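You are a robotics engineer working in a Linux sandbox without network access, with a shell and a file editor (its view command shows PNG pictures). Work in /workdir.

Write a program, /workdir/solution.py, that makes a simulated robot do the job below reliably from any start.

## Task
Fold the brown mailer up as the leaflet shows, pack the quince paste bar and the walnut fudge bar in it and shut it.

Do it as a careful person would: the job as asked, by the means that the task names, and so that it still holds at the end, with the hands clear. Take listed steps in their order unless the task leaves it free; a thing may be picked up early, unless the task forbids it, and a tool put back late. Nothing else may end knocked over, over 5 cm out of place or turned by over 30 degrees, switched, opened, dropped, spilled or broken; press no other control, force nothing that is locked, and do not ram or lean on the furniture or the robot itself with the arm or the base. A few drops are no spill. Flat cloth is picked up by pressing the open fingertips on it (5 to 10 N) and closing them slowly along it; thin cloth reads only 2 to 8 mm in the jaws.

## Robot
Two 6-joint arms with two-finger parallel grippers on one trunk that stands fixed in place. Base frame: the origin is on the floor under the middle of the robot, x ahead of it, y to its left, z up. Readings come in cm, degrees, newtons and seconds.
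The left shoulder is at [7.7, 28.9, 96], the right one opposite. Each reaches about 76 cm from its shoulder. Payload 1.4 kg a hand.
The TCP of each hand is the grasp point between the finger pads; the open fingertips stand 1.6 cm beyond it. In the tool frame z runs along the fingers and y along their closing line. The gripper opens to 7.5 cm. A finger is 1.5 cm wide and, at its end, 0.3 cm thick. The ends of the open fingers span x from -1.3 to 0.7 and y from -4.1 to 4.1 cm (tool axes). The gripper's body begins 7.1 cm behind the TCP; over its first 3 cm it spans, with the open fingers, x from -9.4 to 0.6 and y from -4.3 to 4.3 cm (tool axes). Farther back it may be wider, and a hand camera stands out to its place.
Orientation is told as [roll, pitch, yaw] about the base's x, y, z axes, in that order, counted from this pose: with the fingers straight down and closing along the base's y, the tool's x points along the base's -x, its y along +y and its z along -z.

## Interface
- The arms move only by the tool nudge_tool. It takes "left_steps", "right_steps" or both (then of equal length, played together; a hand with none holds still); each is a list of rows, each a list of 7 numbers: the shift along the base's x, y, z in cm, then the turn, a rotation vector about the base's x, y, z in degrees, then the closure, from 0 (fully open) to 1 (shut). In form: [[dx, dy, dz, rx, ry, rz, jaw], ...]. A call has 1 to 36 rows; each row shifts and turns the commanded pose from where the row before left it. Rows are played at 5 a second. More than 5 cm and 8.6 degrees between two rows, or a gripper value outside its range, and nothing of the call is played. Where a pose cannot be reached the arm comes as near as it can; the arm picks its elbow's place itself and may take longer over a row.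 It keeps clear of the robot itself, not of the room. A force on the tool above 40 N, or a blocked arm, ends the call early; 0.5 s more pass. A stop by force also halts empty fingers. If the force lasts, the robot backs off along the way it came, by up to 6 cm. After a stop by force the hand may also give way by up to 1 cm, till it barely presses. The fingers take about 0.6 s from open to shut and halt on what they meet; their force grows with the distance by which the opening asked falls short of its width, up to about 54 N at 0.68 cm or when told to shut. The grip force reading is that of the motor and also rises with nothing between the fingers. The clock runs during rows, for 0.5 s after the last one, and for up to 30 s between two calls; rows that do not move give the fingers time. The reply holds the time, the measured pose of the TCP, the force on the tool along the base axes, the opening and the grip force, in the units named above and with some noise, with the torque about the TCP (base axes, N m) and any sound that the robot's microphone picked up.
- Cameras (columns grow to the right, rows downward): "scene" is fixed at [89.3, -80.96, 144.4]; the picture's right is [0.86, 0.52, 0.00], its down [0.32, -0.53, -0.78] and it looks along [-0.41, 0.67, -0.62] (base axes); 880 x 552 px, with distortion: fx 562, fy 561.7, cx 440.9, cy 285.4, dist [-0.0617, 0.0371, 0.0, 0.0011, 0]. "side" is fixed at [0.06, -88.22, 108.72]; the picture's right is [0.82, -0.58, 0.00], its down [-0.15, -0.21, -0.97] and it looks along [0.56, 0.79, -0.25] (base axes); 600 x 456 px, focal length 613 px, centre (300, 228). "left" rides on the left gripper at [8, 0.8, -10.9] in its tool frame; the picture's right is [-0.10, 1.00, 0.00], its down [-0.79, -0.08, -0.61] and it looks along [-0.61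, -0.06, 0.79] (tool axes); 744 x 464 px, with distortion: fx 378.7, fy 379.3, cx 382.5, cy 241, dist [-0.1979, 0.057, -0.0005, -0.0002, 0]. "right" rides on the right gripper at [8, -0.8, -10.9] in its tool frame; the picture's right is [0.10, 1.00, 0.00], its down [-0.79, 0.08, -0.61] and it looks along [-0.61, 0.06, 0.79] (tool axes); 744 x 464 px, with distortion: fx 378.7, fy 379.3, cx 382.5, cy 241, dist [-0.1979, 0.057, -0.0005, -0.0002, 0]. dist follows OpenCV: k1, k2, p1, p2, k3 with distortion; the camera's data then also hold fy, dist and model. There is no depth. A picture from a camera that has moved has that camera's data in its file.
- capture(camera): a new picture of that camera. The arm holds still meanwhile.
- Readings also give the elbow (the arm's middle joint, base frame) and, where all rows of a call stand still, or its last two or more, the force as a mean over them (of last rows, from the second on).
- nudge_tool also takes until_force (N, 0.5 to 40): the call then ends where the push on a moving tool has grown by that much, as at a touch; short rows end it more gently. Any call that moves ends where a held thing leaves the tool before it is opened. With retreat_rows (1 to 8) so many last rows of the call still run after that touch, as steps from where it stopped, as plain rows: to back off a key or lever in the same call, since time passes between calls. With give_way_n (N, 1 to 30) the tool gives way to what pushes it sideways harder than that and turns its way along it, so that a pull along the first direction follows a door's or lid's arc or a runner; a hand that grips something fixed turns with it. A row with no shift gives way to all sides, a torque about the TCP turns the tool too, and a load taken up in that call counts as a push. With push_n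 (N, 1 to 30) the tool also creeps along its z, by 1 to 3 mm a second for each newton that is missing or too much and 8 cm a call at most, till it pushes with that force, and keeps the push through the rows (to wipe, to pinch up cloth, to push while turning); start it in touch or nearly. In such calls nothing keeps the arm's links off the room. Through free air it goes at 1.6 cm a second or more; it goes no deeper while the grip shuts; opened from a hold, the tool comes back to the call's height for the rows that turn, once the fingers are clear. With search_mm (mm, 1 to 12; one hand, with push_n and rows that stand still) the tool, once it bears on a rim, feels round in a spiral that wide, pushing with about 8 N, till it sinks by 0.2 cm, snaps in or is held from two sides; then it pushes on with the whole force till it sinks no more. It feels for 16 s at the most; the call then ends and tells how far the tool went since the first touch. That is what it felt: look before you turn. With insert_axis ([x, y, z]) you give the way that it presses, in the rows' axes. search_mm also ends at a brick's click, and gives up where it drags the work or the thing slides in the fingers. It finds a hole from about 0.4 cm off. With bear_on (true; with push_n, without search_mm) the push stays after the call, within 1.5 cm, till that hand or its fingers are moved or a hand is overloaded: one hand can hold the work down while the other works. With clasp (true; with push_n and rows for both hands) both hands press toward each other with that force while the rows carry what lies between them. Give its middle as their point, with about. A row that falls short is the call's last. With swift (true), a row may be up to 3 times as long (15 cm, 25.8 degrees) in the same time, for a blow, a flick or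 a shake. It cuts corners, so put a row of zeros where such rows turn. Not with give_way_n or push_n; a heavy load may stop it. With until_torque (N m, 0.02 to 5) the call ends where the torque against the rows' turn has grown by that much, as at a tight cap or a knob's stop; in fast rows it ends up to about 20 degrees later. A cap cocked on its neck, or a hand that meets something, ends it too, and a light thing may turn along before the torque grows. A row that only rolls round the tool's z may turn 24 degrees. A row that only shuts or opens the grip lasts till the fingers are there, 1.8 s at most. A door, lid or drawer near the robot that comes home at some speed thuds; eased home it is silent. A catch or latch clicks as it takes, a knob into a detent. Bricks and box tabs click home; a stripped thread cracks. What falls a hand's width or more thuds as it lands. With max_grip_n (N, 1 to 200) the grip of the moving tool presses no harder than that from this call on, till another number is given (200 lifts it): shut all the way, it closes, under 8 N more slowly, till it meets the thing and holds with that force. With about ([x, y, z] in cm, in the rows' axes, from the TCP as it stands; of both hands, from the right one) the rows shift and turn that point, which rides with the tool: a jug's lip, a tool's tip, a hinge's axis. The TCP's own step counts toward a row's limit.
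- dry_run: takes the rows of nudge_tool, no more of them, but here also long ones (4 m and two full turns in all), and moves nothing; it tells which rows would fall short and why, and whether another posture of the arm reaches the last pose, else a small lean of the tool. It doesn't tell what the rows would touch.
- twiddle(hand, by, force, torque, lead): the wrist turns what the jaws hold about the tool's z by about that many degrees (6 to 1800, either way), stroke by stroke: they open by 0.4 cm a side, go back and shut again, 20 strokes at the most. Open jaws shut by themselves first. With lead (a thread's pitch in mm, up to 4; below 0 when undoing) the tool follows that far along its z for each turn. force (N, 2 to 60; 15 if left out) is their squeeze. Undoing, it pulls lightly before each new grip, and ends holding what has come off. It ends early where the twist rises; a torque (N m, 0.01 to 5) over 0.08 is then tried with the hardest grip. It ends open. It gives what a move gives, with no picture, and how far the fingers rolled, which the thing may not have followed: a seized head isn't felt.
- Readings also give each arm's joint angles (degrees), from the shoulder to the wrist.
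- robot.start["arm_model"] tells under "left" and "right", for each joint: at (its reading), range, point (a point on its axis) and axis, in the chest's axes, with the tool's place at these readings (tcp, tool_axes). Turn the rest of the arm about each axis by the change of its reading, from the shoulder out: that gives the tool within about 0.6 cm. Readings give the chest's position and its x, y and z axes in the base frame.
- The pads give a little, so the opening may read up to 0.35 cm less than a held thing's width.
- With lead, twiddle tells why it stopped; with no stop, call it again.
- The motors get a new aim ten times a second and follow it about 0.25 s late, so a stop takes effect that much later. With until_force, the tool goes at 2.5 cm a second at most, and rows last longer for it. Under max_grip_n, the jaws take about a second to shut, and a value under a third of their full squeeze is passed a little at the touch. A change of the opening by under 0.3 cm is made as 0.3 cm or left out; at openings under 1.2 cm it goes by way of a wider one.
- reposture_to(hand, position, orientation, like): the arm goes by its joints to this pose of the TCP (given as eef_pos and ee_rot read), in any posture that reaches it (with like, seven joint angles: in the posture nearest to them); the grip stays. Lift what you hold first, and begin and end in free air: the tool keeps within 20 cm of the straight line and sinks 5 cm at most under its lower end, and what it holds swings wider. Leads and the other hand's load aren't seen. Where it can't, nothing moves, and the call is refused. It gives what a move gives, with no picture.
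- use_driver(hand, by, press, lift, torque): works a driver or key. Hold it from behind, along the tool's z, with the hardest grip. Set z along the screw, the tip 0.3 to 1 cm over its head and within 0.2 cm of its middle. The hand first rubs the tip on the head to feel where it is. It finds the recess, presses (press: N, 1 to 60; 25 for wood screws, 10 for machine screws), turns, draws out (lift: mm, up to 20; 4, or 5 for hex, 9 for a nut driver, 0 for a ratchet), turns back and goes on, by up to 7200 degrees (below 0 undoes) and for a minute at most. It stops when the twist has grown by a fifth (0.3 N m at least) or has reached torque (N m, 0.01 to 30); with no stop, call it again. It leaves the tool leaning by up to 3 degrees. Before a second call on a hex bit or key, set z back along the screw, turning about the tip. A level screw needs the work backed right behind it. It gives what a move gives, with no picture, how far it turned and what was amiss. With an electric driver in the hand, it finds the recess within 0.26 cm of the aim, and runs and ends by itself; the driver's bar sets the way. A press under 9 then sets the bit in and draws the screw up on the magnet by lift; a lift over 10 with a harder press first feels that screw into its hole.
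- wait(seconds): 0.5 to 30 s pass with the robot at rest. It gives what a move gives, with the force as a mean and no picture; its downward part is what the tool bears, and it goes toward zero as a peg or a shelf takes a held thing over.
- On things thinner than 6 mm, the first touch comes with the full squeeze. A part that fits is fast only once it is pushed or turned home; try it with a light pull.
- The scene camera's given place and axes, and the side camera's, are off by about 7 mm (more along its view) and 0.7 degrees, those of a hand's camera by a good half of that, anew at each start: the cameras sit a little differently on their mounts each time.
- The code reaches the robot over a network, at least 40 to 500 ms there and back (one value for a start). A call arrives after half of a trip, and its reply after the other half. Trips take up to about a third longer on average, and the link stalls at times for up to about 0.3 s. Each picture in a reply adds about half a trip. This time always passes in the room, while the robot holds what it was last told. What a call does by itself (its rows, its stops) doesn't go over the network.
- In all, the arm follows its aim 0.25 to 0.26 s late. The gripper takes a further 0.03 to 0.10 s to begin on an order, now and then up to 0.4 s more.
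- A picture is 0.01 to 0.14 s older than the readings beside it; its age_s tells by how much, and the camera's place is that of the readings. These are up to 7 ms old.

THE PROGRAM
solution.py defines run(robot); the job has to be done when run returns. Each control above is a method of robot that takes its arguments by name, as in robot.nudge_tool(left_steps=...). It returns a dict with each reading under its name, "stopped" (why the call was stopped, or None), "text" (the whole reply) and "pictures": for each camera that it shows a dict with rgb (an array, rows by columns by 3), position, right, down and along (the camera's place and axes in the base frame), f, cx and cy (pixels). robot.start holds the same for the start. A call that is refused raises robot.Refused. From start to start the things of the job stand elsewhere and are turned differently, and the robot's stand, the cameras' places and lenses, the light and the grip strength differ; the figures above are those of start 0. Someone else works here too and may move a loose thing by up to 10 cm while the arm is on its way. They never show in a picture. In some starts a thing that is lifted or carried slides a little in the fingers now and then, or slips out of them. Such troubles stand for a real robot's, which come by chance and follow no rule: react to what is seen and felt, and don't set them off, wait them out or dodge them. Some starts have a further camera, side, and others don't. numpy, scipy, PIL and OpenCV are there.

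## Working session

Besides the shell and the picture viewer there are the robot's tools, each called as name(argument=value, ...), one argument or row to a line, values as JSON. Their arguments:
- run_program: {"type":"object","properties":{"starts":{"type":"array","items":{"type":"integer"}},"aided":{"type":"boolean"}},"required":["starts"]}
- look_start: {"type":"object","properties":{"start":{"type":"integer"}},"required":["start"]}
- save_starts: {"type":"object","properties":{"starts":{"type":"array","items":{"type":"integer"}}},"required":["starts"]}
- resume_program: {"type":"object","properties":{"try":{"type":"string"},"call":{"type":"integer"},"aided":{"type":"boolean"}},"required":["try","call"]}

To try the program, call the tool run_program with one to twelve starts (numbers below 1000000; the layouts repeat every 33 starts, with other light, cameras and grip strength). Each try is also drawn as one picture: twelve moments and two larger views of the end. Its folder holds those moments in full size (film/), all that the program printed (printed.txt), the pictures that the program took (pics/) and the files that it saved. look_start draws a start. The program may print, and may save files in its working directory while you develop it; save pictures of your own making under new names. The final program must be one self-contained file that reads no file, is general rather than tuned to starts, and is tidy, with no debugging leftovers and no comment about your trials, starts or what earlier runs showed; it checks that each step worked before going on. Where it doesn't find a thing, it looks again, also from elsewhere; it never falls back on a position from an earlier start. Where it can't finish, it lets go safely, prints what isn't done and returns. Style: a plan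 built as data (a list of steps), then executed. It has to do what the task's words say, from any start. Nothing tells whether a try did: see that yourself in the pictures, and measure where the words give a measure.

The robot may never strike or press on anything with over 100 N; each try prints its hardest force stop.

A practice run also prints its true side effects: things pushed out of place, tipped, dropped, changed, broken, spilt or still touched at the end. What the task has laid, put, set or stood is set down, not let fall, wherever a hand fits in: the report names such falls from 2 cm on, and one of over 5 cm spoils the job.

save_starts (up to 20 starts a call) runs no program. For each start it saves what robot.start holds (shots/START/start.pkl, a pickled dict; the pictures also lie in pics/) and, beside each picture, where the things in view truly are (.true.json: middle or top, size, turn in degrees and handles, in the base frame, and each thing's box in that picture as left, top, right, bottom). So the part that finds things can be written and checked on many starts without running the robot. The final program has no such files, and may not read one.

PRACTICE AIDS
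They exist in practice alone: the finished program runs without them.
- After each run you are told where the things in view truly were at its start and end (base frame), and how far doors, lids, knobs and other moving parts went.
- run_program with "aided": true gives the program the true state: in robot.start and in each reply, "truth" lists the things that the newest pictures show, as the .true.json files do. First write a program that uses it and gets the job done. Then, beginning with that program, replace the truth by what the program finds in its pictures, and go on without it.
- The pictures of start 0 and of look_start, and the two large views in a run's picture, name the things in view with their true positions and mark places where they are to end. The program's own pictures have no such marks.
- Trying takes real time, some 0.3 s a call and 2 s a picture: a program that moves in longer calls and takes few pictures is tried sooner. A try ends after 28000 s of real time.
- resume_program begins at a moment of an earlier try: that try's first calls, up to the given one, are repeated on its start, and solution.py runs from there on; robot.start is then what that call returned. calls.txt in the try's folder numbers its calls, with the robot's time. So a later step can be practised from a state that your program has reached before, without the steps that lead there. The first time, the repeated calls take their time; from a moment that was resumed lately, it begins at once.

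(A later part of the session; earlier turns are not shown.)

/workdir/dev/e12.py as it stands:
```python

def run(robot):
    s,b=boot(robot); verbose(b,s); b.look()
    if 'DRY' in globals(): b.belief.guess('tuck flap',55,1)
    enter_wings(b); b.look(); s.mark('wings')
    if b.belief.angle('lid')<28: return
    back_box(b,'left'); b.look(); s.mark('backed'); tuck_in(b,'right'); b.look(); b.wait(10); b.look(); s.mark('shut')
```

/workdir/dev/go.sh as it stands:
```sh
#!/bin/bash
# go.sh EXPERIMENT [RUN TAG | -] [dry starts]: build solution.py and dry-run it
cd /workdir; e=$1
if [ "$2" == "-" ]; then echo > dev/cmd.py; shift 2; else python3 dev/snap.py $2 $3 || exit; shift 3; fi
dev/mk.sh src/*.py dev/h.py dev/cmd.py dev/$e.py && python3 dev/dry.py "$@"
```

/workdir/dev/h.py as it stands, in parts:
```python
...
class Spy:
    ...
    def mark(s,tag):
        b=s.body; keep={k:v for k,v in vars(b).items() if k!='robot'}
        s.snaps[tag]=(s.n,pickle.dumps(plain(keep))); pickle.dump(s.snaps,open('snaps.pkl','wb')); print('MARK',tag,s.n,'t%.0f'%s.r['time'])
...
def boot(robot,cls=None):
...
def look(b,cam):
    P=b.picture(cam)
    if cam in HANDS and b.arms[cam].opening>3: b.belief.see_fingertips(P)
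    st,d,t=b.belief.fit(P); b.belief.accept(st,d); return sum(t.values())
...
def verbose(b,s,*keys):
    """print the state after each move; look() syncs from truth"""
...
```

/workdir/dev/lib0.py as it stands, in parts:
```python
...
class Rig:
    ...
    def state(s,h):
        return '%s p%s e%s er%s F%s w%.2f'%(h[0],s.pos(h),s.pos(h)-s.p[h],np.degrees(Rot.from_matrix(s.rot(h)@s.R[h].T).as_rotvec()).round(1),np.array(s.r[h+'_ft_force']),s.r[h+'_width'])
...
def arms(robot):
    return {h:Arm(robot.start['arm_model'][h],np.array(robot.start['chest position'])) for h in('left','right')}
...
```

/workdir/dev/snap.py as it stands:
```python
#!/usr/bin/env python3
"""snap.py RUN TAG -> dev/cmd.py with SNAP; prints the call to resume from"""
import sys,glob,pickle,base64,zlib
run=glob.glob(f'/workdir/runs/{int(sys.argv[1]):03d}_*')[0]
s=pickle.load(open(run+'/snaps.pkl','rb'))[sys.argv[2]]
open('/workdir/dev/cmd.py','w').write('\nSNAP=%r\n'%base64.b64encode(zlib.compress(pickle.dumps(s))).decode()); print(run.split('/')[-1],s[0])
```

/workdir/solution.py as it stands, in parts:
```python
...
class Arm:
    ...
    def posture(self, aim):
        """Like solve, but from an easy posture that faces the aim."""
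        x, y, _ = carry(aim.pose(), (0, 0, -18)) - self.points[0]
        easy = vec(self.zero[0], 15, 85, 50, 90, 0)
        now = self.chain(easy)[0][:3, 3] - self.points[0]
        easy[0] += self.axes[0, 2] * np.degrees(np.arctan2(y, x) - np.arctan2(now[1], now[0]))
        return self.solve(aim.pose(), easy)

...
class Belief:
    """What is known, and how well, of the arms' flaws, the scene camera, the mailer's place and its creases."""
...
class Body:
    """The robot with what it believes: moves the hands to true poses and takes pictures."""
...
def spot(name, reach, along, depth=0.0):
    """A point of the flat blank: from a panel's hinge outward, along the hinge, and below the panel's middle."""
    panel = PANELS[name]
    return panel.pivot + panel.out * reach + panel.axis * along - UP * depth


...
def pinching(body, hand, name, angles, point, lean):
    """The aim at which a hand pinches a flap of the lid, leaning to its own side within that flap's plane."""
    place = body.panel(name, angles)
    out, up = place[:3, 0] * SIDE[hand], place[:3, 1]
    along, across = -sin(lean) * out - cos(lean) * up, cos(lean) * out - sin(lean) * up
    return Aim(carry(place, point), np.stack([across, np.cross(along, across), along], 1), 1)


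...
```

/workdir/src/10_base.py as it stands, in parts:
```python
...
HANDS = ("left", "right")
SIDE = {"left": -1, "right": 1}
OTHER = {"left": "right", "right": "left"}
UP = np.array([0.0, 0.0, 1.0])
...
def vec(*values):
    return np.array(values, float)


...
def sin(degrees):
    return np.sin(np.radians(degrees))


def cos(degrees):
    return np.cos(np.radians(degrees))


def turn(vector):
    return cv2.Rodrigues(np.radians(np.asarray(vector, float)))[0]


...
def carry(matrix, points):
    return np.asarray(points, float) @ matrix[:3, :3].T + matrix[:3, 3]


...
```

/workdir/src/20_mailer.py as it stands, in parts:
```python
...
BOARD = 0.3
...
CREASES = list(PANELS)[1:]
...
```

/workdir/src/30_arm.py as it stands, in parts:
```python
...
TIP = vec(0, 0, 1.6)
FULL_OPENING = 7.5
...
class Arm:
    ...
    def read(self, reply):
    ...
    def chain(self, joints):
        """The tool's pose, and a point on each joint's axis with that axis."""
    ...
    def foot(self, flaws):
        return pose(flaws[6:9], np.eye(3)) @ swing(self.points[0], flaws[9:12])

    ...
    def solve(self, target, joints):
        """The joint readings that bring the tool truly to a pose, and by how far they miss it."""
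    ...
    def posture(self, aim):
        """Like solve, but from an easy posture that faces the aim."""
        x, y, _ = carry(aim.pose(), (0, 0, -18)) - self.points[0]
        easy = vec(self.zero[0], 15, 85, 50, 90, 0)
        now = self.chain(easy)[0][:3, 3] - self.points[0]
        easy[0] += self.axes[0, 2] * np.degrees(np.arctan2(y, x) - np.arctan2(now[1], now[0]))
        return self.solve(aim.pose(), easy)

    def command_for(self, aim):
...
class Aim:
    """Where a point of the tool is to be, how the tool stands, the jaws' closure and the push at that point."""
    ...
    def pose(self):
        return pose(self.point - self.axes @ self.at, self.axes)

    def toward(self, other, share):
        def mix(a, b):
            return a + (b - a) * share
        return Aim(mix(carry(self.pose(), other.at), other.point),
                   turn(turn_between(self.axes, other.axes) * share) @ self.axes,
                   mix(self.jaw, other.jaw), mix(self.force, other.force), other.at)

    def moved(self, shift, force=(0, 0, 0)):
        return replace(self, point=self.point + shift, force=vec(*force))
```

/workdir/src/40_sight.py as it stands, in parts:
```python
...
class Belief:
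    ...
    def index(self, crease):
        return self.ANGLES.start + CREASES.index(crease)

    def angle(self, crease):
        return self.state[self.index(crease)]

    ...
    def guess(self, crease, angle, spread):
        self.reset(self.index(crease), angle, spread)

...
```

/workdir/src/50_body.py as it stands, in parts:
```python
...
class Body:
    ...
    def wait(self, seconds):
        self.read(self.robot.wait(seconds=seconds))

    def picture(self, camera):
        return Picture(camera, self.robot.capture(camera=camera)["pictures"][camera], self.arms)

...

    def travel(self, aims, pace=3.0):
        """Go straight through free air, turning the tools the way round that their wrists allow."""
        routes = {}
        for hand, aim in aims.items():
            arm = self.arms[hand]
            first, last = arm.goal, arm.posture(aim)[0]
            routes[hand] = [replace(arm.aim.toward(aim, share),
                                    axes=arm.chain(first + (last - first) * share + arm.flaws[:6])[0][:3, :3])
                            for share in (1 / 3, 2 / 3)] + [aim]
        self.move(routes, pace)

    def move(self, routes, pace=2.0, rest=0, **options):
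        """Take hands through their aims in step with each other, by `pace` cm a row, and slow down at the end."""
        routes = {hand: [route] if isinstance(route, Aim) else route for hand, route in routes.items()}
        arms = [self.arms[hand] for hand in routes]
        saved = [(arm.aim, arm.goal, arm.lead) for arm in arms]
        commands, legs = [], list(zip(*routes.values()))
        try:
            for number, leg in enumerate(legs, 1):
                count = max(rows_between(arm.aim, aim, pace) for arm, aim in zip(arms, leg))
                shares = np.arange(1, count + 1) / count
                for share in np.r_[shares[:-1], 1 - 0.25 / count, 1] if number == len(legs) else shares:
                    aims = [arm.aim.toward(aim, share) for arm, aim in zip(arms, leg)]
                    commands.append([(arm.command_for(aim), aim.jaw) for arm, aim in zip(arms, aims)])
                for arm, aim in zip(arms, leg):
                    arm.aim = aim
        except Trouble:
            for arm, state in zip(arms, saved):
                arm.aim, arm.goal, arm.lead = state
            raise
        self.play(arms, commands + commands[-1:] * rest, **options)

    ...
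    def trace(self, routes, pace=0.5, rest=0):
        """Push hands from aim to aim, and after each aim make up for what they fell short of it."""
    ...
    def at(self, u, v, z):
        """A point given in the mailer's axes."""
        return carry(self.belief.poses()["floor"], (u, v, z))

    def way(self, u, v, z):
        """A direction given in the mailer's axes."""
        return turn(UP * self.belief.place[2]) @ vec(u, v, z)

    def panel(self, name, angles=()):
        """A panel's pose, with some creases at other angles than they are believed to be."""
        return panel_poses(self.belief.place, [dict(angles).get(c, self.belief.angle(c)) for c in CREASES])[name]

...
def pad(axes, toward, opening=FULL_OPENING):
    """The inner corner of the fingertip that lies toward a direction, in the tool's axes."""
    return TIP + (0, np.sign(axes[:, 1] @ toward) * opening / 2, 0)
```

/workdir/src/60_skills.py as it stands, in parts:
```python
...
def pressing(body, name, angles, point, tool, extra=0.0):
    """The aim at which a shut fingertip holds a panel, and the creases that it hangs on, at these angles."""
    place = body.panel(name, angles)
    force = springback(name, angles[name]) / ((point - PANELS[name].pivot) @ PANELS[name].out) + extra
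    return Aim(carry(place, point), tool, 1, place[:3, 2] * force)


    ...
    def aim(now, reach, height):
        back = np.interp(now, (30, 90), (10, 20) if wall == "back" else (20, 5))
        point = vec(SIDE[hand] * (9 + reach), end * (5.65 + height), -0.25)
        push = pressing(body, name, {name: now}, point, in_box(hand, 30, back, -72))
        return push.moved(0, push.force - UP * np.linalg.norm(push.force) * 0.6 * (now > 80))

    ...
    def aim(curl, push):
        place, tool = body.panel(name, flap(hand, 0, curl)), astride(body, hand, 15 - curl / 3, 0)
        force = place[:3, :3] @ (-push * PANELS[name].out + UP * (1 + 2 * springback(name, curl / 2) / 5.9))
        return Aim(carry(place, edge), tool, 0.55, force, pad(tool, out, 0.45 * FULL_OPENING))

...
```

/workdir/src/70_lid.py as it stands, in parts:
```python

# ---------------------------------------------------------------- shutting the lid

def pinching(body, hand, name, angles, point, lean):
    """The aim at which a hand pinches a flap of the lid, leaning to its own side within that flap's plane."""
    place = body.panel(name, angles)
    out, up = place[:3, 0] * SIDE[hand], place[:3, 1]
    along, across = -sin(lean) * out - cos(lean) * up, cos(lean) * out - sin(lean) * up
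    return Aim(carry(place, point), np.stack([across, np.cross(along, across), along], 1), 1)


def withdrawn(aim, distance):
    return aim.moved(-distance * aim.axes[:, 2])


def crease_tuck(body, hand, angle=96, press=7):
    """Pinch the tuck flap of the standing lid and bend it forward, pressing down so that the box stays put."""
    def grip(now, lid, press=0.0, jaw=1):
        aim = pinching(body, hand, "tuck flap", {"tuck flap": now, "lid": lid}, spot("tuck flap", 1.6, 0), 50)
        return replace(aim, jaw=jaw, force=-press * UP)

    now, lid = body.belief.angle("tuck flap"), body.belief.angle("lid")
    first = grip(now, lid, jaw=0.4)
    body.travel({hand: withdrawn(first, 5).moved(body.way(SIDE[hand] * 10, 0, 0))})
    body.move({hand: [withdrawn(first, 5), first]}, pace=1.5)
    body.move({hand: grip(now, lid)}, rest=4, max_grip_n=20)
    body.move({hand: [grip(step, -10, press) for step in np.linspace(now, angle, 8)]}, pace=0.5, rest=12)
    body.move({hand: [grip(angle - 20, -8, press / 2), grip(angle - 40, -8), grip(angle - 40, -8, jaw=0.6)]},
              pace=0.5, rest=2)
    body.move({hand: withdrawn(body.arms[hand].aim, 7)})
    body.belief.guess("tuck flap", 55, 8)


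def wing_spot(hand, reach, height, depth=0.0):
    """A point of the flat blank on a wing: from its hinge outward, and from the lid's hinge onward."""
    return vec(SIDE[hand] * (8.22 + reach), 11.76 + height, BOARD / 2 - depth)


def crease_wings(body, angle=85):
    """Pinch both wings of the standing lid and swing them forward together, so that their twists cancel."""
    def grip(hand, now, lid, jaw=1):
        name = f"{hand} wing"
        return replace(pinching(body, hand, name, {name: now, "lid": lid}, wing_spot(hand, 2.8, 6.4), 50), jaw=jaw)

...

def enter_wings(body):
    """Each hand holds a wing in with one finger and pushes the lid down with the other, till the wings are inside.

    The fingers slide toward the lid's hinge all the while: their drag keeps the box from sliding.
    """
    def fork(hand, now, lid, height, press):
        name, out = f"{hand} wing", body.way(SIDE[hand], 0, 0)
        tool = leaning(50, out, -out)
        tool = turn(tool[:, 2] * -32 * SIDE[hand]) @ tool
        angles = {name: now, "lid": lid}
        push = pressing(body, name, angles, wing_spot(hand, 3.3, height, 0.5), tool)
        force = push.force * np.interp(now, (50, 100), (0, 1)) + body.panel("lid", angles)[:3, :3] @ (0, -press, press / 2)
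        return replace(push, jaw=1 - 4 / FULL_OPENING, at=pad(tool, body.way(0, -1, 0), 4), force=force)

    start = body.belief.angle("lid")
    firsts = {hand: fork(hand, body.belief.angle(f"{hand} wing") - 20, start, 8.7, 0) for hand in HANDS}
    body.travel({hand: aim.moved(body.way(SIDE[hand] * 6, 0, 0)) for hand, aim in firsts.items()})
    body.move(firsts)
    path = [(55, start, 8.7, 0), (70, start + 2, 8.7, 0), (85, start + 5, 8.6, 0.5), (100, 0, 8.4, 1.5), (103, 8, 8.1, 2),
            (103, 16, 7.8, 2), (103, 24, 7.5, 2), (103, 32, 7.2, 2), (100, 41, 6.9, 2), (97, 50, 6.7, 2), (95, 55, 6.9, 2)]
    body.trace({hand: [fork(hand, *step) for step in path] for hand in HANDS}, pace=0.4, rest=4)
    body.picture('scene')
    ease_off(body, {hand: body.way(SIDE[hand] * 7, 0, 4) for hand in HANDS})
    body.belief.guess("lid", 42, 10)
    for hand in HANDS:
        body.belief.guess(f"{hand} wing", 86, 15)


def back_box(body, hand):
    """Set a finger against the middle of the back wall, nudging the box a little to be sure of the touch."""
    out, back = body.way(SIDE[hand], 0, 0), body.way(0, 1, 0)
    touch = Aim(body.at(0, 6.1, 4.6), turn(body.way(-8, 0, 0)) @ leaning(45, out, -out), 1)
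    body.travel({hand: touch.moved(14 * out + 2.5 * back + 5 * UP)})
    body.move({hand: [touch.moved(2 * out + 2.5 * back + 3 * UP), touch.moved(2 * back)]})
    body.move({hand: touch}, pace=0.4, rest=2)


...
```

```bash
cd /workdir
python3 - <<'E'
s=open('src/70_lid.py').read()
a=s.index('def enter_wings'); b=s.index('def back_box')
s=s[:a]+'''def squeeze_wings(body):
    """Take each wing and the lid between open jaws, and fold the wing so far that it springs back to square."""
    place = body.panel("lid")

    def fork(hand, inset, opening, slack, push):
        out, up = place[:3, 0] * SIDE[hand], place[:3, 1]
        along, across = -sin(60) * out - cos(60) * up, sin(60) * up - cos(60) * out
        tool = np.stack([across, np.cross(along, across), along], 1)
        return Aim(carry(place, wing_spot(hand, -inset, 6.6, BOARD / 2 + slack)), tool, 1 - opening / FULL_OPENING,
                   -push * out, pad(tool, -place[:3, 2], opening))

    def forks(path):
        return {hand: [fork(hand, *step) for step in path] for hand in HANDS}

    body.travel({hand: fork(hand, -10, 4.2, 1, 0) for hand in HANDS})
    body.move(forks([(-5, 4.2, 1, 0)]))
    body.trace(forks([(-3, 4.2, 1, 0), (-1.5, 4.2, 1, 1), (0, 4.2, 0.8, 2.5), (1.5, 3.9, 0.4, 3), (2.8, 3.6, 0, 3),
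                      (3.2, 3, 0, 2.5), (3.2, 2.1, 0, 2.5)]), rest=1)
    body.wait(5)
    body.picture('scene')
    body.move(forks([(3.2, 3.6, 0.2, 1), (1, 4.4, 0.7, 0), (-3, 4.4, 1, 0)]), pace=0.8)
    body.move(forks([(-10, 4.4, 1, 0)]))
    for hand in HANDS:
        body.belief.guess(f"{hand} wing", 90, 8)


'''+s[b:]
s=s.replace('''    body.move({hand: [grip(angle - 20, -8, press / 2), grip(angle - 40, -8), grip(angle - 40, -8, jaw=0.6)]},
              pace=0.5, rest=2)
''','''    body.move({hand: [grip(75, -5, press / 2), grip(52, 0, press / 2)]}, pace=0.5)
    body.trace({hand: [grip(*step, press / 2) for step in ((50, 12), (47, 24), (44, 34), (40, 46))]}, rest=2)
    body.wait(3)
    body.picture('scene')
    body.move({hand: [grip(46, 30), grip(50, 22), grip(50, 22, jaw=0.6)]}, pace=0.5, rest=2)
''').replace('''    body.belief.guess("tuck flap", 55, 8)
''','''    body.belief.guess("tuck flap", 52, 8)
    body.belief.guess("lid", 22, 8)
''')
open('src/70_lid.py','w').write(s)
open('dev/e12.py','w').write('''
def run(robot):
    s,b=boot(robot); verbose(b,s); b.look()
    squeeze_wings(b); b.look(); s.mark('wings')
    if b.belief.angle('left wing')<80 and 'DRY' not in globals(): return
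    crease_tuck(b,'right'); b.look(); s.mark('tuck')
''')
E
cat dev/dry.py; dev/go.sh e12 49 creased
```

```text
#!/usr/bin/env python3
"""dry.py [start] : run solution.py on a kinematic fake (python errors, unreachable aims)"""
import sys,pickle,glob,json,os,io,contextlib,traceback
os.makedirs('/tmp/dry',exist_ok=True); os.chdir('/tmp/dry')
G={'__name__':'sol','DRY':True}; exec(compile(open('/workdir/solution.py').read(),'solution.py','exec'),G)
class Fake:
    def __init__(s,k):
        s.start=pickle.load(open(f'/workdir/shots/{k}/start.pkl','rb')); s.rows=0
        T={}
        for f in glob.glob(f'/workdir/shots/{k}/pics/*.true.json'):
            d=json.load(open(f))
            for t in (d if isinstance(d,list) else d.get('things',d)): T[t['name']]=t
        s.start['truth']=list(T.values())
    def capture(s,camera): return {'pictures':s.start['pictures']}
    def __getattr__(s,n): return lambda **k:{'stopped':None}
def play(b,arms,commands,**o):
    F.rows+=len(commands)
    for a,(c,j) in zip(arms,commands[-1]):
        a.command=a.chain(c)[0]; a.asked=c; a.jaw=j; a.joints=a.goal; a.reading=a.chain(a.goal)[0]; a.opening=7.5*(1-j) if j<1 or o.get("max_grip_n")!=5 else 4.5
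G['Body'].play=play; G['Body'].read=lambda b,r:None; G['sync']=lambda b,s:None
for k in (sys.argv[1:] or ['22']):
    F=Fake(int(k)); out=io.StringIO()
    try:
        with contextlib.redirect_stdout(out): G['run'](F)
        print(k,'dry ok',F.rows//5,'s', [l for l in out.getvalue().splitlines() if 'cannot' in l or 'TROUBLE' in l][:3])
    except Exception: print(k,'\n'.join(out.getvalue().splitlines()[-2:])); print(''.join(traceback.format_exc().splitlines(1)[-14:]))
049_start22 295
22 299 r(0.0 0.0 16.9)e(0.0 -0.0 0.0)F(-0 2 -1) 
299 r(-0.0 -1.7 15.8)e(-0.0 0.0 -0.0)F(-0 2 -1) 
    want[:]=[dict(zip(routes,x)) for x in zip(*routes.values())]; trace(routes,*a,**k)
                                                                  ~~~~~^^^^^^^^^^^^^^^
  File "solution.py", line 638, in trace
    self.move({hand: aim.moved(leads[hand], aim.force) for hand, aim in zip(routes, aims)}, pace, rest)
    ~~~~~~~~~^^^^^^^^^^^^^^^^^^^^^^^^^^^^^^^^^^^^^^^^^^^^^^^^^^^^^^^^^^^^^^^^^^^^^^^^^^^^^^^^^^^^^^^^^^
  File "solution.py", line 1296, in mv
    move(routes,*a,**k); o=[]; W=want.pop(0) if want else None
    ~~~~^^^^^^^^^^^^^^^
  File "solution.py", line 599, in move
    commands.append([(arm.command_for(aim), aim.jaw) for arm, aim in zip(arms, aims)])
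                      ~~~~~~~~~~~~~~~^^^^^
  File "solution.py", line 260, in command_for
    raise Trouble(f"the {self.name} hand cannot reach {np.round(aim.point, 1)}")
sol.Trouble: the right hand cannot reach [39.1 -0.2 89.5]
```

```bash
cd /workdir; cat > /tmp/r.py <<'E'
import pickle
exec(open('/workdir/solution.py').read().split('def run(')[0].split('SNAP')[0])
class F: start=pickle.load(open('/workdir/shots/22/start.pkl','rb'))
b=Body(F); np.set_printoptions(precision=0,suppress=True,linewidth=200)
print(b.arms['right'].limits)
for x in (38,41,43):
  b.belief.state[Belief.PLACE]=(x,0,-90)
  for lean in (30,50,65):
    o=[]
    for now,lid in ((96,-10),(50,25),(45,35),(45,45),(50,50)):
        a=pinching(b,'right','tuck flap',{'tuck flap':now,'lid':lid},spot('tuck flap',1.6,0),lean)
        j,m=b.arms['right'].posture(a); o.append('%s %.1f'%(j[2:],m))
    print(x,lean,' | '.join(o))
E
python3 /tmp/r.py
```

```text
Traceback (most recent call last):
  File "/tmp/r.py", line 2, in <module>
    exec(open('/workdir/solution.py').read().split('def run(')[0].split('SNAP')[0])
    ~~~~^^^^^^^^^^^^^^^^^^^^^^^^^^^^^^^^^^^^^^^^^^^^^^^^^^^^^^^^^^^^^^^^^^^^^^^^^^^
  File "<string>", line 1247
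    if '
       ^
SyntaxError: unterminated string literal (detected at line 1247)
```

```bash
cd /workdir; cat > dev/pre.py <<'E'
import pickle,glob
exec(''.join(open(f).read() for f in sorted(glob.glob('/workdir/src/*.py'))))
np.set_printoptions(precision=1,suppress=True,linewidth=200)
def fake(k=22):
    class F: start=pickle.load(open(f'/workdir/shots/{k}/start.pkl','rb'))
    return Body(F)
E
cat > /tmp/r.py <<'E'
exec(open('/workdir/dev/pre.py').read()); b=fake(); np.set_printoptions(precision=0)
print(b.arms['right'].limits)
for x in (38,41,43):
  b.belief.state[Belief.PLACE]=(x,0,-90)
  for lean in (30,50,65):
    o=[]
    for now,lid in ((96,-10),(50,25),(45,35),(45,45),(50,50)):
        a=pinching(b,'right','tuck flap',{'tuck flap':now,'lid':lid},spot('tuck flap',1.6,0),lean)
        j,m=b.arms['right'].posture(a); o.append('%s %.1f'%(j[2:],m))
    print(x,lean,' | '.join(o))
E
python3 /tmp/r.py
```

```text
[[-148.  -88.    2.  -88.    2. -118.]
 [ 173.  118.  175.   88.  178.  118.]]
38 30 [ 29.  58.  61. -61.] 5.1 | [ 23.  76.  57. -61.] 9.3 | [ 23.  74.  59. -61.] 7.1 | [ 25.  69.  63. -61.] 2.8 | [ 41.  54.  68. -61.] 0.0
38 50 [  9.  59.  43. -60.] 2.6 | [ 32.  55.  39. -54.] 4.4 | [  3.  75.  41. -59.] 3.5 | [ 33.  55.  44. -60.] 0.0 | [ 65.  30.  48. -61.] 0.0
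38 65 [ 22.  40.  28. -55.] 0.6 | [ 10.  59.  26. -51.] 2.6 | [ 23.  52.  27. -53.] 0.7 | [ 56.  30.  30. -55.] 0.0 | [ 75.  12.  33. -57.] 0.0
41 30 [ 24.  60.  61. -62.] 7.8 | [ 32.  62.  57. -58.] 9.4 | [ 23.  73.  59. -61.] 9.4 | [ 23.  68.  63. -62.] 5.1 | [ 29.  58.  68. -62.] 1.1
41 50 [  3.  61.  42. -60.] 5.0 | [ 27.  62.  39. -57.] 7.7 | [ 29.  59.  41. -58.] 5.5 | [  3.  69.  44. -61.] 1.9 | [ 47.  40.  47. -62.] 0.0
41 65 [ 23.  38.  28. -54.] 3.2 | [  3.  61.  26. -50.] 5.0 | [  6.  59.  27. -52.] 3.2 | [ 28.  45.  29. -56.] 0.0 | [ 60.  21.  32. -58.] 0.0
43 30 [ 23.  61.  61. -62.] 9.4 | [ 13.  70.  57. -58.] 10.8 | [ 13.  67.  59. -58.] 8.5 | [ 23.  67.  63. -62.] 6.7 | [ 25.  60.  67. -63.] 2.6
43 50 [  3.  60.  42. -60.] 6.6 | [ 24.  63.  39. -58.] 9.5 | [ 25.  61.  41. -59.] 7.4 | [ 33.  48.  44. -58.] 2.8 | [ 26.  51.  47. -63.] 0.0
43 65 [ 23.  37.  28. -54.] 4.8 | [  3.  60.  26. -49.] 6.6 | [  3.  59.  27. -51.] 4.7 | [  3.  57.  29. -56.] 1.4 | [ 47.  28.  32. -59.] 0.0
```

```bash
cd /workdir; cat >> dev/pre.py <<'E'
def boxed(b,x=41,y=0,yaw=-90,**kw):
    b.belief.state[Belief.PLACE]=(x,y,yaw)
    for c in CREASES:
        b.belief.guess(c,{'lid':0,'tuck flap':0,'left wing':0,'right wing':0}.get(c,90),1)
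    for k,v in kw.items(): b.belief.guess(k.replace('_',' '),v,1)
E
sed -i 's/b.belief.state\[Belief.PLACE\]=(x,0,-90)/boxed(b,x)/' /tmp/r.py; python3 /tmp/r.py
```

```text
[[-148.  -88.    2.  -88.    2. -118.]
 [ 173.  118.  175.   88.  178.  118.]]
38 30 [142. -85. 111. -87.] 0.0 | [150. -67. 119. -75.] 0.0 | [152. -82. 123. -79.] 0.0 | [155. -87. 127. -90.] 12.2 | [ 171.  -87.  127. -102.] 31.3
38 50 [147. -87.  79. -87.] 1.9 | [158. -81.  87. -79.] 0.0 | [161. -87.  91. -82.] 5.3 | [174. -87.  95. -90.] 23.9 | [174. -87.  96. -98.] 38.0
38 65 [145. -87.  55. -88.] 1.8 | [158. -87.  62. -80.] 0.4 | [162. -87.  65. -83.] 8.5 | [174. -87.  68. -90.] 24.6 | [174. -87.  68. -98.] 36.3
41 30 [137. -81. 107. -87.] 0.0 | [146. -66. 114. -77.] 0.0 | [149. -81. 118. -80.] 0.0 | [151. -87. 122. -90.] 10.8 | [ 164.  -87.  122. -100.] 28.3
41 50 [141. -86.  76. -88.] 0.0 | [153. -78.  83. -80.] 0.0 | [156. -87.  86. -83.] 3.0 | [165. -87.  89. -90.] 19.4 | [174. -87.  90. -98.] 34.9
41 65 [138. -86.  53. -88.] 0.0 | [152. -83.  58. -80.] 0.0 | [155. -87.  61. -83.] 5.0 | [165. -87.  63. -90.] 19.5 | [174. -87.  63. -97.] 32.4
43 30 [133. -79. 105. -87.] 0.0 | [143. -65. 111. -77.] 0.0 | [146. -79. 115. -81.] 0.0 | [148. -87. 118. -90.] 9.6 | [ 158.  -87.  118. -100.] 25.9
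43 50 [137. -83.  74. -88.] 0.0 | [149. -76.  80. -80.] 0.0 | [152. -87.  83. -83.] 1.4 | [159. -87.  86. -90.] 16.4 | [174. -87.  86. -97.] 33.4
43 65 [134. -82.  51. -88.] 0.0 | [148. -80.  56. -81.] 0.0 | [151. -87.  58. -84.] 3.0 | [158. -87.  60. -90.] 15.7 | [173. -87.  60. -97.] 30.5
```

```bash
cd /workdir; python3 - <<'E'
s=open('src/70_lid.py').read()
s=s.replace('spot("tuck flap", 1.6, 0), 50)','spot("tuck flap", 1.6, 0), 30)')
s=s.replace('((50, 12), (47, 24), (44, 34), (40, 46))','((50, 12), (48, 22), (45, 30), (42, 37))').replace('[grip(46, 30), grip(50, 22), grip(50, 22, jaw=0.6)]','[grip(46, 26), grip(50, 17), grip(50, 17, jaw=0.6)]').replace('"lid", 22, 8','"lid", 17, 8')
open('src/70_lid.py','w').write(s)
E
dev/go.sh e12 49 creased
```

```text
049_start22 295
22 dry ok 42 s []
```

resume_program(
  try="049_start22",
  call=295,
  aided=true,
)

```text
start 22: the program ran to its end; ended at 656 s after 15 calls; force stops 0; side effects: none; picture: runs/054_start22/film.png
truly, at the start (base frame, cm): brown mailer middle [42.1, -17.7, 74.1], turned 6.0 degrees; quince paste bar middle [35.1, 20.1, 74.9], turned -131.0 degrees; brown mailer inside top [42.0, -17.3, 74.3], turned 6.0 degrees; walnut fudge bar middle [43.0, -50.0, 74.8], turned -104.0 degrees; brown mailer left lid wing middle [30.0, -1.5, 74.1], turned to 0.0 degrees (shut 90.0, open 0.0); brown mailer tuck flap middle [39.6, 7.6, 74.1], turned to -0.0 degrees (shut 90.0, open 0.0); brown mailer left back ear middle [29.8, -10.3, 74.1], turned to 0.0 degrees (shut 90.0, open 0.0); brown mailer lid middle [40.4, -0.5, 74.1], turned to -0.0 degrees (shut 90.0, open 0.0); brown mailer back wall middle [41.2, -9.0, 74.1], turned to -0.0 degrees (shut 90.0, open 0.0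); brown mailer left outer wall middle [29.7, -18.9, 74.1], turned to -0.0 degrees (shut 90.0, open 0.0); brown mailer left wall top middle [26.4, -19.2, 74.1], turned to -0.0 degrees (shut 90.0, open 0.0); brown mailer left inner wall middle [23.1, -19.6, 74.1], turned to -0.0 degrees (shut 90.0, open 0.0); brown mailer right lid wing middle [50.8, 0.5, 74.1], turned to 0.0 degrees (shut 90.0, open 0.0); brown mailer right back ear middle [52.7, -8.1, 74.1], turned to 0.0 degrees (shut 90.0, open 0.0); brown mailer left front ear middle [31.5, -27.3, 74.1], turned to -0.0 degrees (shut 90.0, open 0.0); brown mailer front wall middle [42.9, -26.3, 74.1], turned to 0.0 degrees (shut 90.0, open 0.0)
truly, at the end (base frame, cm): brown mailer middle [38.1, 2.0, 74.1], turned -84.0 degrees; quince paste bar middle [38.7, 2.1, 75.2], turned 96.0 degrees; walnut fudge bar middle [39.1, 2.9, 77.0], turned 94.0 degrees; brown mailer left lid wing middle [41.2, 12.1, 85.9], turned to 45.7 degrees (shut 90.0, open 0.0); brown mailer right lid wing middle [43.2, -7.3, 85.9], turned to 46.5 degrees (shut 90.0, open 0.0); brown mailer left wall top middle [37.1, 10.9, 80.3], turned to 80.6 degrees (shut 90.0, open 0.0); brown mailer left outer wall middle [37.1, 11.3, 77.2], turned to 89.6 degrees (shut 90.0, open 0.0); brown mailer left inner wall middle [37.2, 10.6, 77.4], turned to 98.6 degrees (shut 90.0, open 0.0); brown mailer right wall top middle [39.0, -7.0, 80.3], turned to 81.1 degrees (shut 90.0, open 0.0); brown mailer lid middle [43.8, 2.6, 85.7], turned to -3.9 degrees (shut 90.0, open 0.0); brown mailer right back ear middle [42.1, -6.7, 77.0], turned to 89.5 degrees (shut 90.0, open 0.0); brown mailer tuck flap middle [43.7, 2.6, 93.9], turned to 10.4 degrees (shut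 90.0, open 0.0); brown mailer right outer wall middle [39.0, -7.3, 77.2], turned to 89.6 degrees (shut 90.0, open 0.0); brown mailer right inner wall middle [39.0, -6.6, 77.4], turned to 98.1 degrees (shut 90.0, open 0.0); brown mailer left front ear middle [34.0, 10.6, 77.1], turned to 89.5 degrees (shut 90.0, open 0.0); brown mailer back wall middle [43.6, 2.6, 77.2], turned to 91.2 degrees (shut 90.0, open 0.0)
truly, parts that move: brown mailer left lid wing turns from 90 (shut) to 0 (open) degrees: 0 at the start, 0 to 59.2 on the way, 45.7 at the end; brown mailer tuck flap turns from 90 (shut) to 0 (open) degrees: -0 at the start, -0 to 10.4 on the way, 10.4 at the end; brown mailer left back ear turns from 90 (shut) to 0 (open) degrees: 0 at the start, 0 to 0 on the way, 0 at the end; brown mailer lid turns from 90 (shut) to 0 (open) degrees: -0 at the start, -6.6 to 1.6 on the way, -3.9 at the end; brown mailer back wall turns from 90 (shut) to 0 (open) degrees: -0 at the start, -0 to 91.3 on the way, 91.2 at the end; brown mailer left outer wall turns from 90 (shut) to 0 (open) degrees: -0 at the start, -0 to 89.6 on the way, 89.6 at the end; brown mailer left wall top turns from 90 (shut) to 0 (open) degrees: -0 at the start, -0 to 80.6 on the way, 80.6 at the end; brown mailer left inner wall turns from 90 (shut) to 0 (open) degrees: -0 at the start, -0 to 98.7 on the way, 98.6 at the end
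look M(41.5,-0.2,74.1 y-89 t0) fwall=89 Lin=99 Lwing=46 Lout=90 Ltop=81 lid=-7 Rbear=90 Rin=98 Rwing=47 Rout=90 Rtop=81 tuck=10
297  bwall=90 fwall=89 Lin=99 Lwing=46 Lout=90 Ltop=81 lid=-7 Rbear=90 Rin=98 Rwing=47 Rout=90 Rtop=81 tuck=10 M(41.5,-0.2,74.1 y-89 t0)
300 l(-9.8 8.1 12.5)e(-0.1 0.2 -0.1)F(-2 3 -2) r(9.8 7.9 12.6)e(0.0 0.1 -0.1)F(2 2 -1) Lwing=59 lid=-4 Rwing=61
301 l(-8.3 7.6 12.8)e(-0.1 -0.0 0.1)F(-5 2 -1) r(8.3 7.7 12.8)e(0.1 0.0 0.2)F(5 4 -1) Lwing=46 lid=1 Rwing=47 M(39.6,-0.3,74.1 y-90 t0)
302 l(-5.7 6.7 12.8)e(1.0 -0.5 0.0)F(-0 2 -2) r(5.9 6.9 12.7)e(-0.8 -0.4 -0.0)F(1 3 -1) M(38.3,1.7,74.1 y-85 t0)
303 l(-5.4 6.7 12.9)e(0.0 -0.1 0.1)F(0 -0 0) r(5.6 6.8 12.8)e(0.2 0.0 0.0)F(1 3 -1) lid=-1 M(38.2,2.0,74.1 y-84 t0)
304 l(-5.0 7.1 13.1)e(-0.0 0.3 0.3)F(0 -1 1) r(4.6 7.1 13.6)e(-0.4 0.3 0.9)F(-1 -2 2) lid=-4
305 l(-5.0 7.0 13.1)e(0.1 0.2 0.3)F(-0 -2 1) r(5.1 6.9 12.7)e(0.0 0.0 -0.1)F(-1 -3 1) 
look M(38.1,2.0,74.1 y-84 t0) bwall=91 fwall=89 Lin=99 Lwing=46 Lout=90 Ltop=81 lid=-4 Rbear=90 Rin=98 Rwing=46 Rout=90 Rtop=81 tuck=10
MARK wings 310 t655
```

```bash
cd /workdir; cp src/70_lid.py dev/lid_v4.txt
python3 - <<'E'
s=open('src/70_lid.py').read()
b=s.index('def back_box')
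s='''

# ---------------------------------------------------------------- shutting the lid

def withdrawn(aim, distance):
    return aim.moved(-distance * aim.axes[:, 2])


def slanting(out, up, lean):
    """A tool that lies in a panel's plane and leans outward from `up`, its camera on the outer side."""
    along, across = -sin(lean) * out - cos(lean) * up, cos(lean) * out - sin(lean) * up
    return np.stack([across, np.cross(along, across), along], 1)


def tuck_grip(body, hand, tuck, lid, press=0.0, jaw=1):
    """The aim at which a hand pinches the tuck flap and presses down through the lid, so that the box stays put."""
    place = body.panel("tuck flap", {"tuck flap": tuck, "lid": lid})
    tool = slanting(place[:3, 0] * SIDE[hand], place[:3, 1], 35)
    return Aim(carry(place, spot("tuck flap", 1.6, 0)), tool, jaw, -press * UP)


def pinch_tuck(body, hand):
    angles = body.belief.angle("tuck flap"), body.belief.angle("lid")
    first = tuck_grip(body, hand, *angles, jaw=0.4)
    body.travel({hand: withdrawn(first, 6).moved(body.way(SIDE[hand] * 10, 0, 0))})
    body.move({hand: [withdrawn(first, 6), first]}, pace=1.5)
    body.move({hand: tuck_grip(body, hand, *angles)}, rest=4, max_grip_n=20)


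def release_tuck(body, hand, tuck, lid):
    body.move({hand: [tuck_grip(body, hand, tuck, lid), tuck_grip(body, hand, tuck, lid, jaw=0.6)]}, pace=0.5, rest=2)
    clear = withdrawn(body.arms[hand].aim, 7)
    body.move({hand: [clear, clear.moved(body.way(SIDE[hand] * 16, 0, 0))]})
    body.belief.guess("tuck flap", tuck, 8)
    body.belief.guess("lid", lid, 8)


def fold_wing(body, hand):
    """Sweep a wing forward and squeeze it against the lid, so far that it springs back to square."""
    name, holder, place = f"{hand} wing", OTHER[hand], body.panel("lid", {"lid": 0})
    tool = slanting(place[:3, 0] * SIDE[hand], place[:3, 1], 60) @ turn(180 * UP)

    def fork(now, reach=4.2, opening=6.5, share=1.0):
        point = vec(SIDE[hand] * (8.22 + reach), 18.4, -0.2)
        push = pressing(body, name, {name: now, "lid": 0}, point, tool)
        return replace(push, jaw=1 - opening / FULL_OPENING, at=pad(tool, place[:3, 2], opening), force=push.force * share)

    pinch_tuck(body, holder)
    body.move({holder: tuck_grip(body, holder, 0, 0, 8)}, pace=0.5)
    start = min(body.belief.angle(name) - 25, 60)
    first = fork(start, share=0)
    body.travel({hand: withdrawn(first, 9)})
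    body.move({hand: first})
    sweep = [fork(now, share=0.6) for now in np.linspace(start + 35, 128, 6)]
    body.trace({hand: sweep + [fork(138, 4.1, 3.8, 0.5), fork(150, 4, 2.3, 0.3)]}, rest=1)
    body.wait(5)
    body.picture('scene')
    body.move({hand: [fork(130, 4, 4.5, 0.2), fork(100, 4, 6, 0), fork(70, 4, 6, 0)]}, pace=0.8)
    body.move({hand: body.arms[hand].aim.moved(body.way(SIDE[hand] * 12, 0, 3))})
    release_tuck(body, holder, 0, 0)
    body.belief.guess(name, 90, 8)


def crease_tuck(body, hand, angle=96):
    """Bend the tuck flap forward, and then the lid, till its wings are in the box."""
    pinch_tuck(body, hand)
    now = body.belief.angle("tuck flap")
    body.move({hand: [tuck_grip(body, hand, step, -10, 7) for step in np.linspace(now, angle, 8)]}, pace=0.5, rest=12)
    body.move({hand: [tuck_grip(body, hand, 75, -5, 4), tuck_grip(body, hand, 52, 0, 4)]}, pace=0.5)
    body.trace({hand: [tuck_grip(body, hand, *step, 3) for step in ((50, 12), (48, 22), (45, 30), (42, 37))]}, rest=2)
    body.wait(3)
    body.picture('scene')
    body.move({hand: tuck_grip(body, hand, 46, 26)}, pace=0.5)
    release_tuck(body, hand, 50, 17)


'''+s[b:]
open('src/70_lid.py','w').write(s)
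open('dev/e12.py','w').write('''
def run(robot):
    s,b=boot(robot); verbose(b,s); b.look()
    fold_wing(b,'right'); b.look(); s.mark('wing')
    if b.belief.angle('right wing')<70 and 'DRY' not in globals(): return
    fold_wing(b,'left'); b.look(); s.mark('wings')
    if b.belief.angle('left wing')<80 and 'DRY' not in globals(): return
    crease_tuck(b,'right'); b.look(); s.mark('tuck')
''')
E
dev/go.sh e12 48 bars; sed -n 1,60p dev/clr.py
```

```text
048_start22 286
22 287  M(42.1,-17.7,74.1 y6 t0)
287 l(-0.0 6.0 18.8)e(-0.0 0.0 0.0)F(0 0 -0) 
    body.travel({hand: withdrawn(first, 9)})
    ~~~~~~~~~~~^^^^^^^^^^^^^^^^^^^^^^^^^^^^^
  File "solution.py", line 585, in travel
    self.move(routes, pace)
    ~~~~~~~~~^^^^^^^^^^^^^^
  File "solution.py", line 1283, in mv
    move(routes,*a,**k); o=[]; W=want.pop(0) if want else None
    ~~~~^^^^^^^^^^^^^^^
  File "solution.py", line 599, in move
    commands.append([(arm.command_for(aim), aim.jaw) for arm, aim in zip(arms, aims)])
                      ~~~~~~~~~~~~~~~^^^^^
  File "solution.py", line 260, in command_for
    raise Trouble(f"the {self.name} hand cannot reach {np.round(aim.point, 1)}")
sol.Trouble: the right hand cannot reach [ 47.2 -20.1  90.7]

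exec(open('/workdir/dev/off.py').read())
from scipy.spatial import ConvexHull
from functools import lru_cache
def blk(xs,ys,zs): return np.array([(x,y,z) for x in xs for y in ys for z in zs],float)
@lru_cache(None)
def hulls(opening):
    parts=hand_parts(opening)+[blk((0,9.5),(-1,1),(-10,-13)),blk((6.5,10),(-2.2,2.2),(-9.5,-13.5)),blk((0,-12),(-4.5,4.5),(-17,-27))]
    pts=[]
    for p in parts:
        sh=np.linspace(0,1,5)[:,None,None,None]; pts.append((p[:,None]*sh+p*(1-sh)).reshape(-1,3))
    return [ConvexHull(p).equations for p in parts],np.unique(np.vstack(pts).round(1),axis=0)
SURF={}
for n,p in PANELS.items():
    poly=p.rim[:,:2].astype(np.float32); lo,hi=poly.min(0),poly.max(0)
    g=[(x,y,.15) for x in np.arange(lo[0],hi[0],.8) for y in np.arange(lo[1],hi[1],.8) if cv2.pointPolygonTest(poly,(float(x),float(y)),False)>0]
    SURF[n]=np.vstack([p.rim]+([np.array(g)] if g else []))
def dist(T,opening,pts):
    q=carry(np.linalg.inv(T),pts)
    return np.min([(q@e[:,:3].T+e[:,3]).max(1) for e in hulls(opening)[0]],0)
def scene(b,angles):
    P=panel_poses(b.belief.place,[angles.get(c,b.belief.angle(c)) for c in CREASES])
    return {n:carry(P[n],SURF[n]) for n in PANELS}
def clear(aim,S,skip=(),other=None):
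    T=aim.pose(); op=round(7.5*(1-aim.jaw),1); o={}
    for n,p in S.items():
        if n not in skip and p[:,2].max()>74.6: o[n]=dist(T,op,p).min()-.15
    w=carry(T,hulls(op)[1]); far=np.linalg.norm(w-aim.point,axis=1)>3+op; o['table']=w[far,2].min()-74.3
    o['robot']=np.maximum(w[:,0]-13,w[:,2]-89).min()-2
    if other is not None: o['hand']=dist(other.pose(),round(7.5*(1-other.jaw),1),w).min()-1.5
    return o
def worst(o): k=min(o,key=o.get); return k,round(float(o[k]),1)
def reach(b,h,aims):
    a=b.arms[h]; j=a.solve(Aim(vec(35,-SIDE[h]*20,85),FINGERS_DOWN,1).pose(),a.joints)[0]; m=99
    for aim in aims:
        j,miss=a.solve(aim.pose(),j)
        if miss>.1: return -1
        m=min(m,(j-a.limits[0]).min(),(a.limits[1]-j).min())
    return m
def tool3(h,out,back,roll):
    """lean outward by out, toward the robot by back; roll: camera from toward-robot (0) to outward (90)"""
    g=-SIDE[h]; d=vec(-np.tan(np.radians(back)),g*np.tan(np.radians(out)),1)
    return leaning(np.degrees(np.arccos(unit(d)[2])),level(d)+1e-9,bearing(180-g*roll))
```

```bash
cd /workdir; cat > /tmp/r.py <<'E'
exec(open('/workdir/dev/pre.py').read()); b=fake(); np.set_printoptions(precision=0)
for x in (38,41,43):
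  boxed(b,x)
  for lean in (45,52,60):
    o=[]; place=b.panel('lid'); hand='right'
    tool = slanting(place[:3, 0] * SIDE[hand], place[:3, 1], lean) @ turn(180 * UP)
    for u,v,z in ((20,11.5,17),(12,11.5,12.7),(8,4.5,12.7),(4.5,4.5,12.7)):
        j,m=b.arms['right'].posture(Aim(b.at(u,v,z),tool,1)); o.append('%s %.1f'%(j,m))
    print(x,lean,' | '.join(o))
E
python3 /tmp/r.py
```

```text
38 45 [-8. 45. 74. 69. 46. 79.] 0.0 | [ 3. 44. 85. 48. 45. 94.] 0.0 | [  9.  31. 109.  31.  46. 103.] 0.0 | [ 15.  31. 109.  26.  47. 110.] 0.0
38 52 [-9. 48. 74. 70. 39. 75.] 0.0 | [ 1. 47. 86. 46. 38. 92.] 0.0 | [  8.  33. 111.  26.  39. 102.] 0.0 | [ 13.  33. 112.  19.  40. 111.] 0.0
38 60 [-10.  52.  72.  73.  32.  70.] 0.0 | [ 0. 50. 86. 44. 30. 90.] 0.0 | [  6.  36. 113.  20.  31. 102.] 0.0 | [ 12.  36. 114.  10.  32. 112.] 0.0
41 45 [-7. 52. 60. 74. 45. 80.] 0.0 | [ 2. 51. 73. 54. 45. 93.] 0.0 | [  9.  36. 100.  35.  46. 102.] 0.0 | [ 14.  36. 100.  31.  47. 109.] 0.0
41 52 [-9. 55. 60. 76. 39. 76.] 0.0 | [ 1. 53. 74. 52. 38. 92.] 0.0 | [  7.  38. 102.  31.  39. 101.] 0.0 | [ 12.  38. 103.  24.  40. 109.] 0.0
41 60 [-10.  60.  58.  79.  31.  71.] 0.0 | [ 0. 56. 74. 50. 30. 90.] 0.0 | [  6.  41. 104.  25.  31. 102.] 0.0 | [ 11.  41. 105.  16.  32. 111.] 0.0
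43 45 [-7. 59. 48. 80. 45. 80.] 0.0 | [ 2. 56. 63. 58. 45. 93.] 0.0 | [  8.  40.  93.  39.  46. 102.] 0.0 | [ 13.  40.  93.  34.  46. 108.] 0.0
43 52 [ -8. 117.   3.  87.  38.  72.] 28.1 | [ 1. 58. 64. 56. 38. 92.] 0.0 | [  7.  42.  95.  34.  39. 101.] 0.0 | [ 11.  42.  96.  28.  39. 108.] 0.0
43 60 [-9. 66. 45. 85. 31. 72.] 0.0 | [ 0. 61. 65. 54. 30. 90.] 0.0 | [  6.  45.  97.  29.  30. 101.] 0.0 | [ 10.  44.  99.  20.  32. 110.] 0.0
```

```bash
cd /workdir; python3 - <<'E'
s=open('src/70_lid.py').read()
s=s.replace('''    def fork(now, reach=4.2, opening=6.5, share=1.0):
        point = vec(SIDE[hand] * (8.22 + reach), 18.4, -0.2)
''','''    def fork(now, share, opening=None):
        point, opening = vec(SIDE[hand] * 12.3, 18.4, -0.2), opening or 2.3 + 4.1 * sin(np.clip(now, -20, 90))
''').replace('first = fork(start, share=0)','first = fork(start, 0)').replace('withdrawn(first, 9)})\n    body.move({hand: first})','withdrawn(first, 6)})\n    body.move({hand: first})')
s=s.replace('fork(now, share=0.6)','fork(now, 0.6)').replace('[fork(138, 4.1, 3.8, 0.5), fork(150, 4, 2.3, 0.3)]','[fork(138, 0.5, 3.8), fork(150, 0.3, 2.3)]').replace('[fork(130, 4, 4.5, 0.2), fork(100, 4, 6, 0), fork(70, 4, 6, 0)]','[fork(130, 0.2, 4.5), fork(100, 0), fork(70, 0)]')
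open('src/70_lid.py','w').write(s)
s=open('src/30_arm.py').read()
s=s.replace('''        return self.solve(aim.pose(), easy)
''','''        for share in (1 / 3, 2 / 3, 1):
            tool = self.chain(easy + self.flaws[:6])[0]
            easy, miss = self.solve(Aim(carry(tool, TIP), tool[:3, :3], 0).toward(aim, share).pose(), easy)
        return easy, miss
''')
open('src/30_arm.py','w').write(s)
E
python3 /tmp/r.py | tail -3; dev/go.sh e12 48 bars
```

```text
43 45 [-7. 59. 48. 80. 45. 80.] 0.0 | [ 2. 56. 63. 58. 45. 93.] 0.0 | [  8.  40.  93.  39.  46. 102.] 0.0 | [ 13.  40.  93.  34.  46. 108.] 0.0
43 52 [-8. 62. 48. 81. 39. 77.] 0.0 | [ 1. 58. 64. 56. 38. 92.] 0.0 | [  7.  42.  95.  34.  39. 101.] 0.0 | [ 11.  42.  96.  28.  39. 108.] 0.0
43 60 [-9. 66. 45. 85. 31. 72.] 0.0 | [ 0. 61. 65. 54. 30. 90.] 0.0 | [  6.  45.  97.  29.  30. 101.] 0.0 | [ 10.  44.  99.  20.  32. 110.] 0.0
048_start22 286
22 look M(42.1,-17.7,74.1 y6 t0) 
MARK wing 290 t0
    body.travel({hand: withdrawn(first, 6).moved(body.way(SIDE[hand] * 10, 0, 0))})
    ~~~~~~~~~~~^^^^^^^^^^^^^^^^^^^^^^^^^^^^^^^^^^^^^^^^^^^^^^^^^^^^^^^^^^^^^^^^^^^^
  File "solution.py", line 588, in travel
    self.move(routes, pace)
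    ~~~~~~~~~^^^^^^^^^^^^^^
  File "solution.py", line 1286, in mv
    move(routes,*a,**k); o=[]; W=want.pop(0) if want else None
    ~~~~^^^^^^^^^^^^^^^
  File "solution.py", line 602, in move
    commands.append([(arm.command_for(aim), aim.jaw) for arm, aim in zip(arms, aims)])
                      ~~~~~~~~~~~~~~~^^^^^
  File "solution.py", line 263, in command_for
    raise Trouble(f"the {self.name} hand cannot reach {np.round(aim.point, 1)}")
sol.Trouble: the right hand cannot reach [ 46.9 -17.9  93.7]
```

```bash
cd /workdir; python3 - <<'E'
s=open('src/50_body.py').read()
a=s.index('    def travel'); b=s.index('    def move')
s=s[:a]+'''    def travel(self, aims, pace=3.0):
        """Go through free air, turning the tools the way round that their wrists allow; straight, where that can be."""
        routes = {}
        for hand, aim in aims.items():
            arm = self.arms[hand]
            last, routes[hand] = arm.posture(aim)[0], []
            for share in (0.25, 0.5, 0.75):
                joints = arm.goal + (last - arm.goal) * share
                tool = arm.foot(arm.flaws) @ arm.chain(joints + arm.flaws[:6])[0]
                via = replace(arm.aim.toward(aim, share), axes=tool[:3, :3])
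                joints, miss = arm.solve(via.pose(), joints)
                if miss > 0.1 or abs(joints - arm.limits).min() < 6:
                    via = replace(via, point=carry(tool, via.at))
                routes[hand].append(via)
            routes[hand].append(aim)
        self.move(routes, pace)

'''+s[b:]
open('src/50_body.py','w').write(s)
E
dev/go.sh e12 48 bars
```

```text
048_start22 286
22 look M(42.1,-17.7,74.1 y6 t0) 
MARK wings 293 t0
    crease_tuck(b,'right'); b.look(); s.mark('tuck')
    ~~~~~~~~~~~^^^^^^^^^^^
  File "solution.py", line 1153, in crease_tuck
    body.move({hand: [tuck_grip(body, hand, step, -10, 7) for step in np.linspace(now, angle, 8)]}, pace=0.5, rest=12)
    ~~~~~~~~~^^^^^^^^^^^^^^^^^^^^^^^^^^^^^^^^^^^^^^^^^^^^^^^^^^^^^^^^^^^^^^^^^^^^^^^^^^^^^^^^^^^^^^^^^^^^^^^^^^^^^^^^^
  File "solution.py", line 1292, in mv
    move(routes,*a,**k); o=[]; W=want.pop(0) if want else None
    ~~~~^^^^^^^^^^^^^^^
  File "solution.py", line 608, in move
    commands.append([(arm.command_for(aim), aim.jaw) for arm, aim in zip(arms, aims)])
                      ~~~~~~~~~~~~~~~^^^^^
  File "solution.py", line 263, in command_for
    raise Trouble(f"the {self.name} hand cannot reach {np.round(aim.point, 1)}")
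sol.Trouble: the right hand cannot reach [48.6 -0.  92.6]
```

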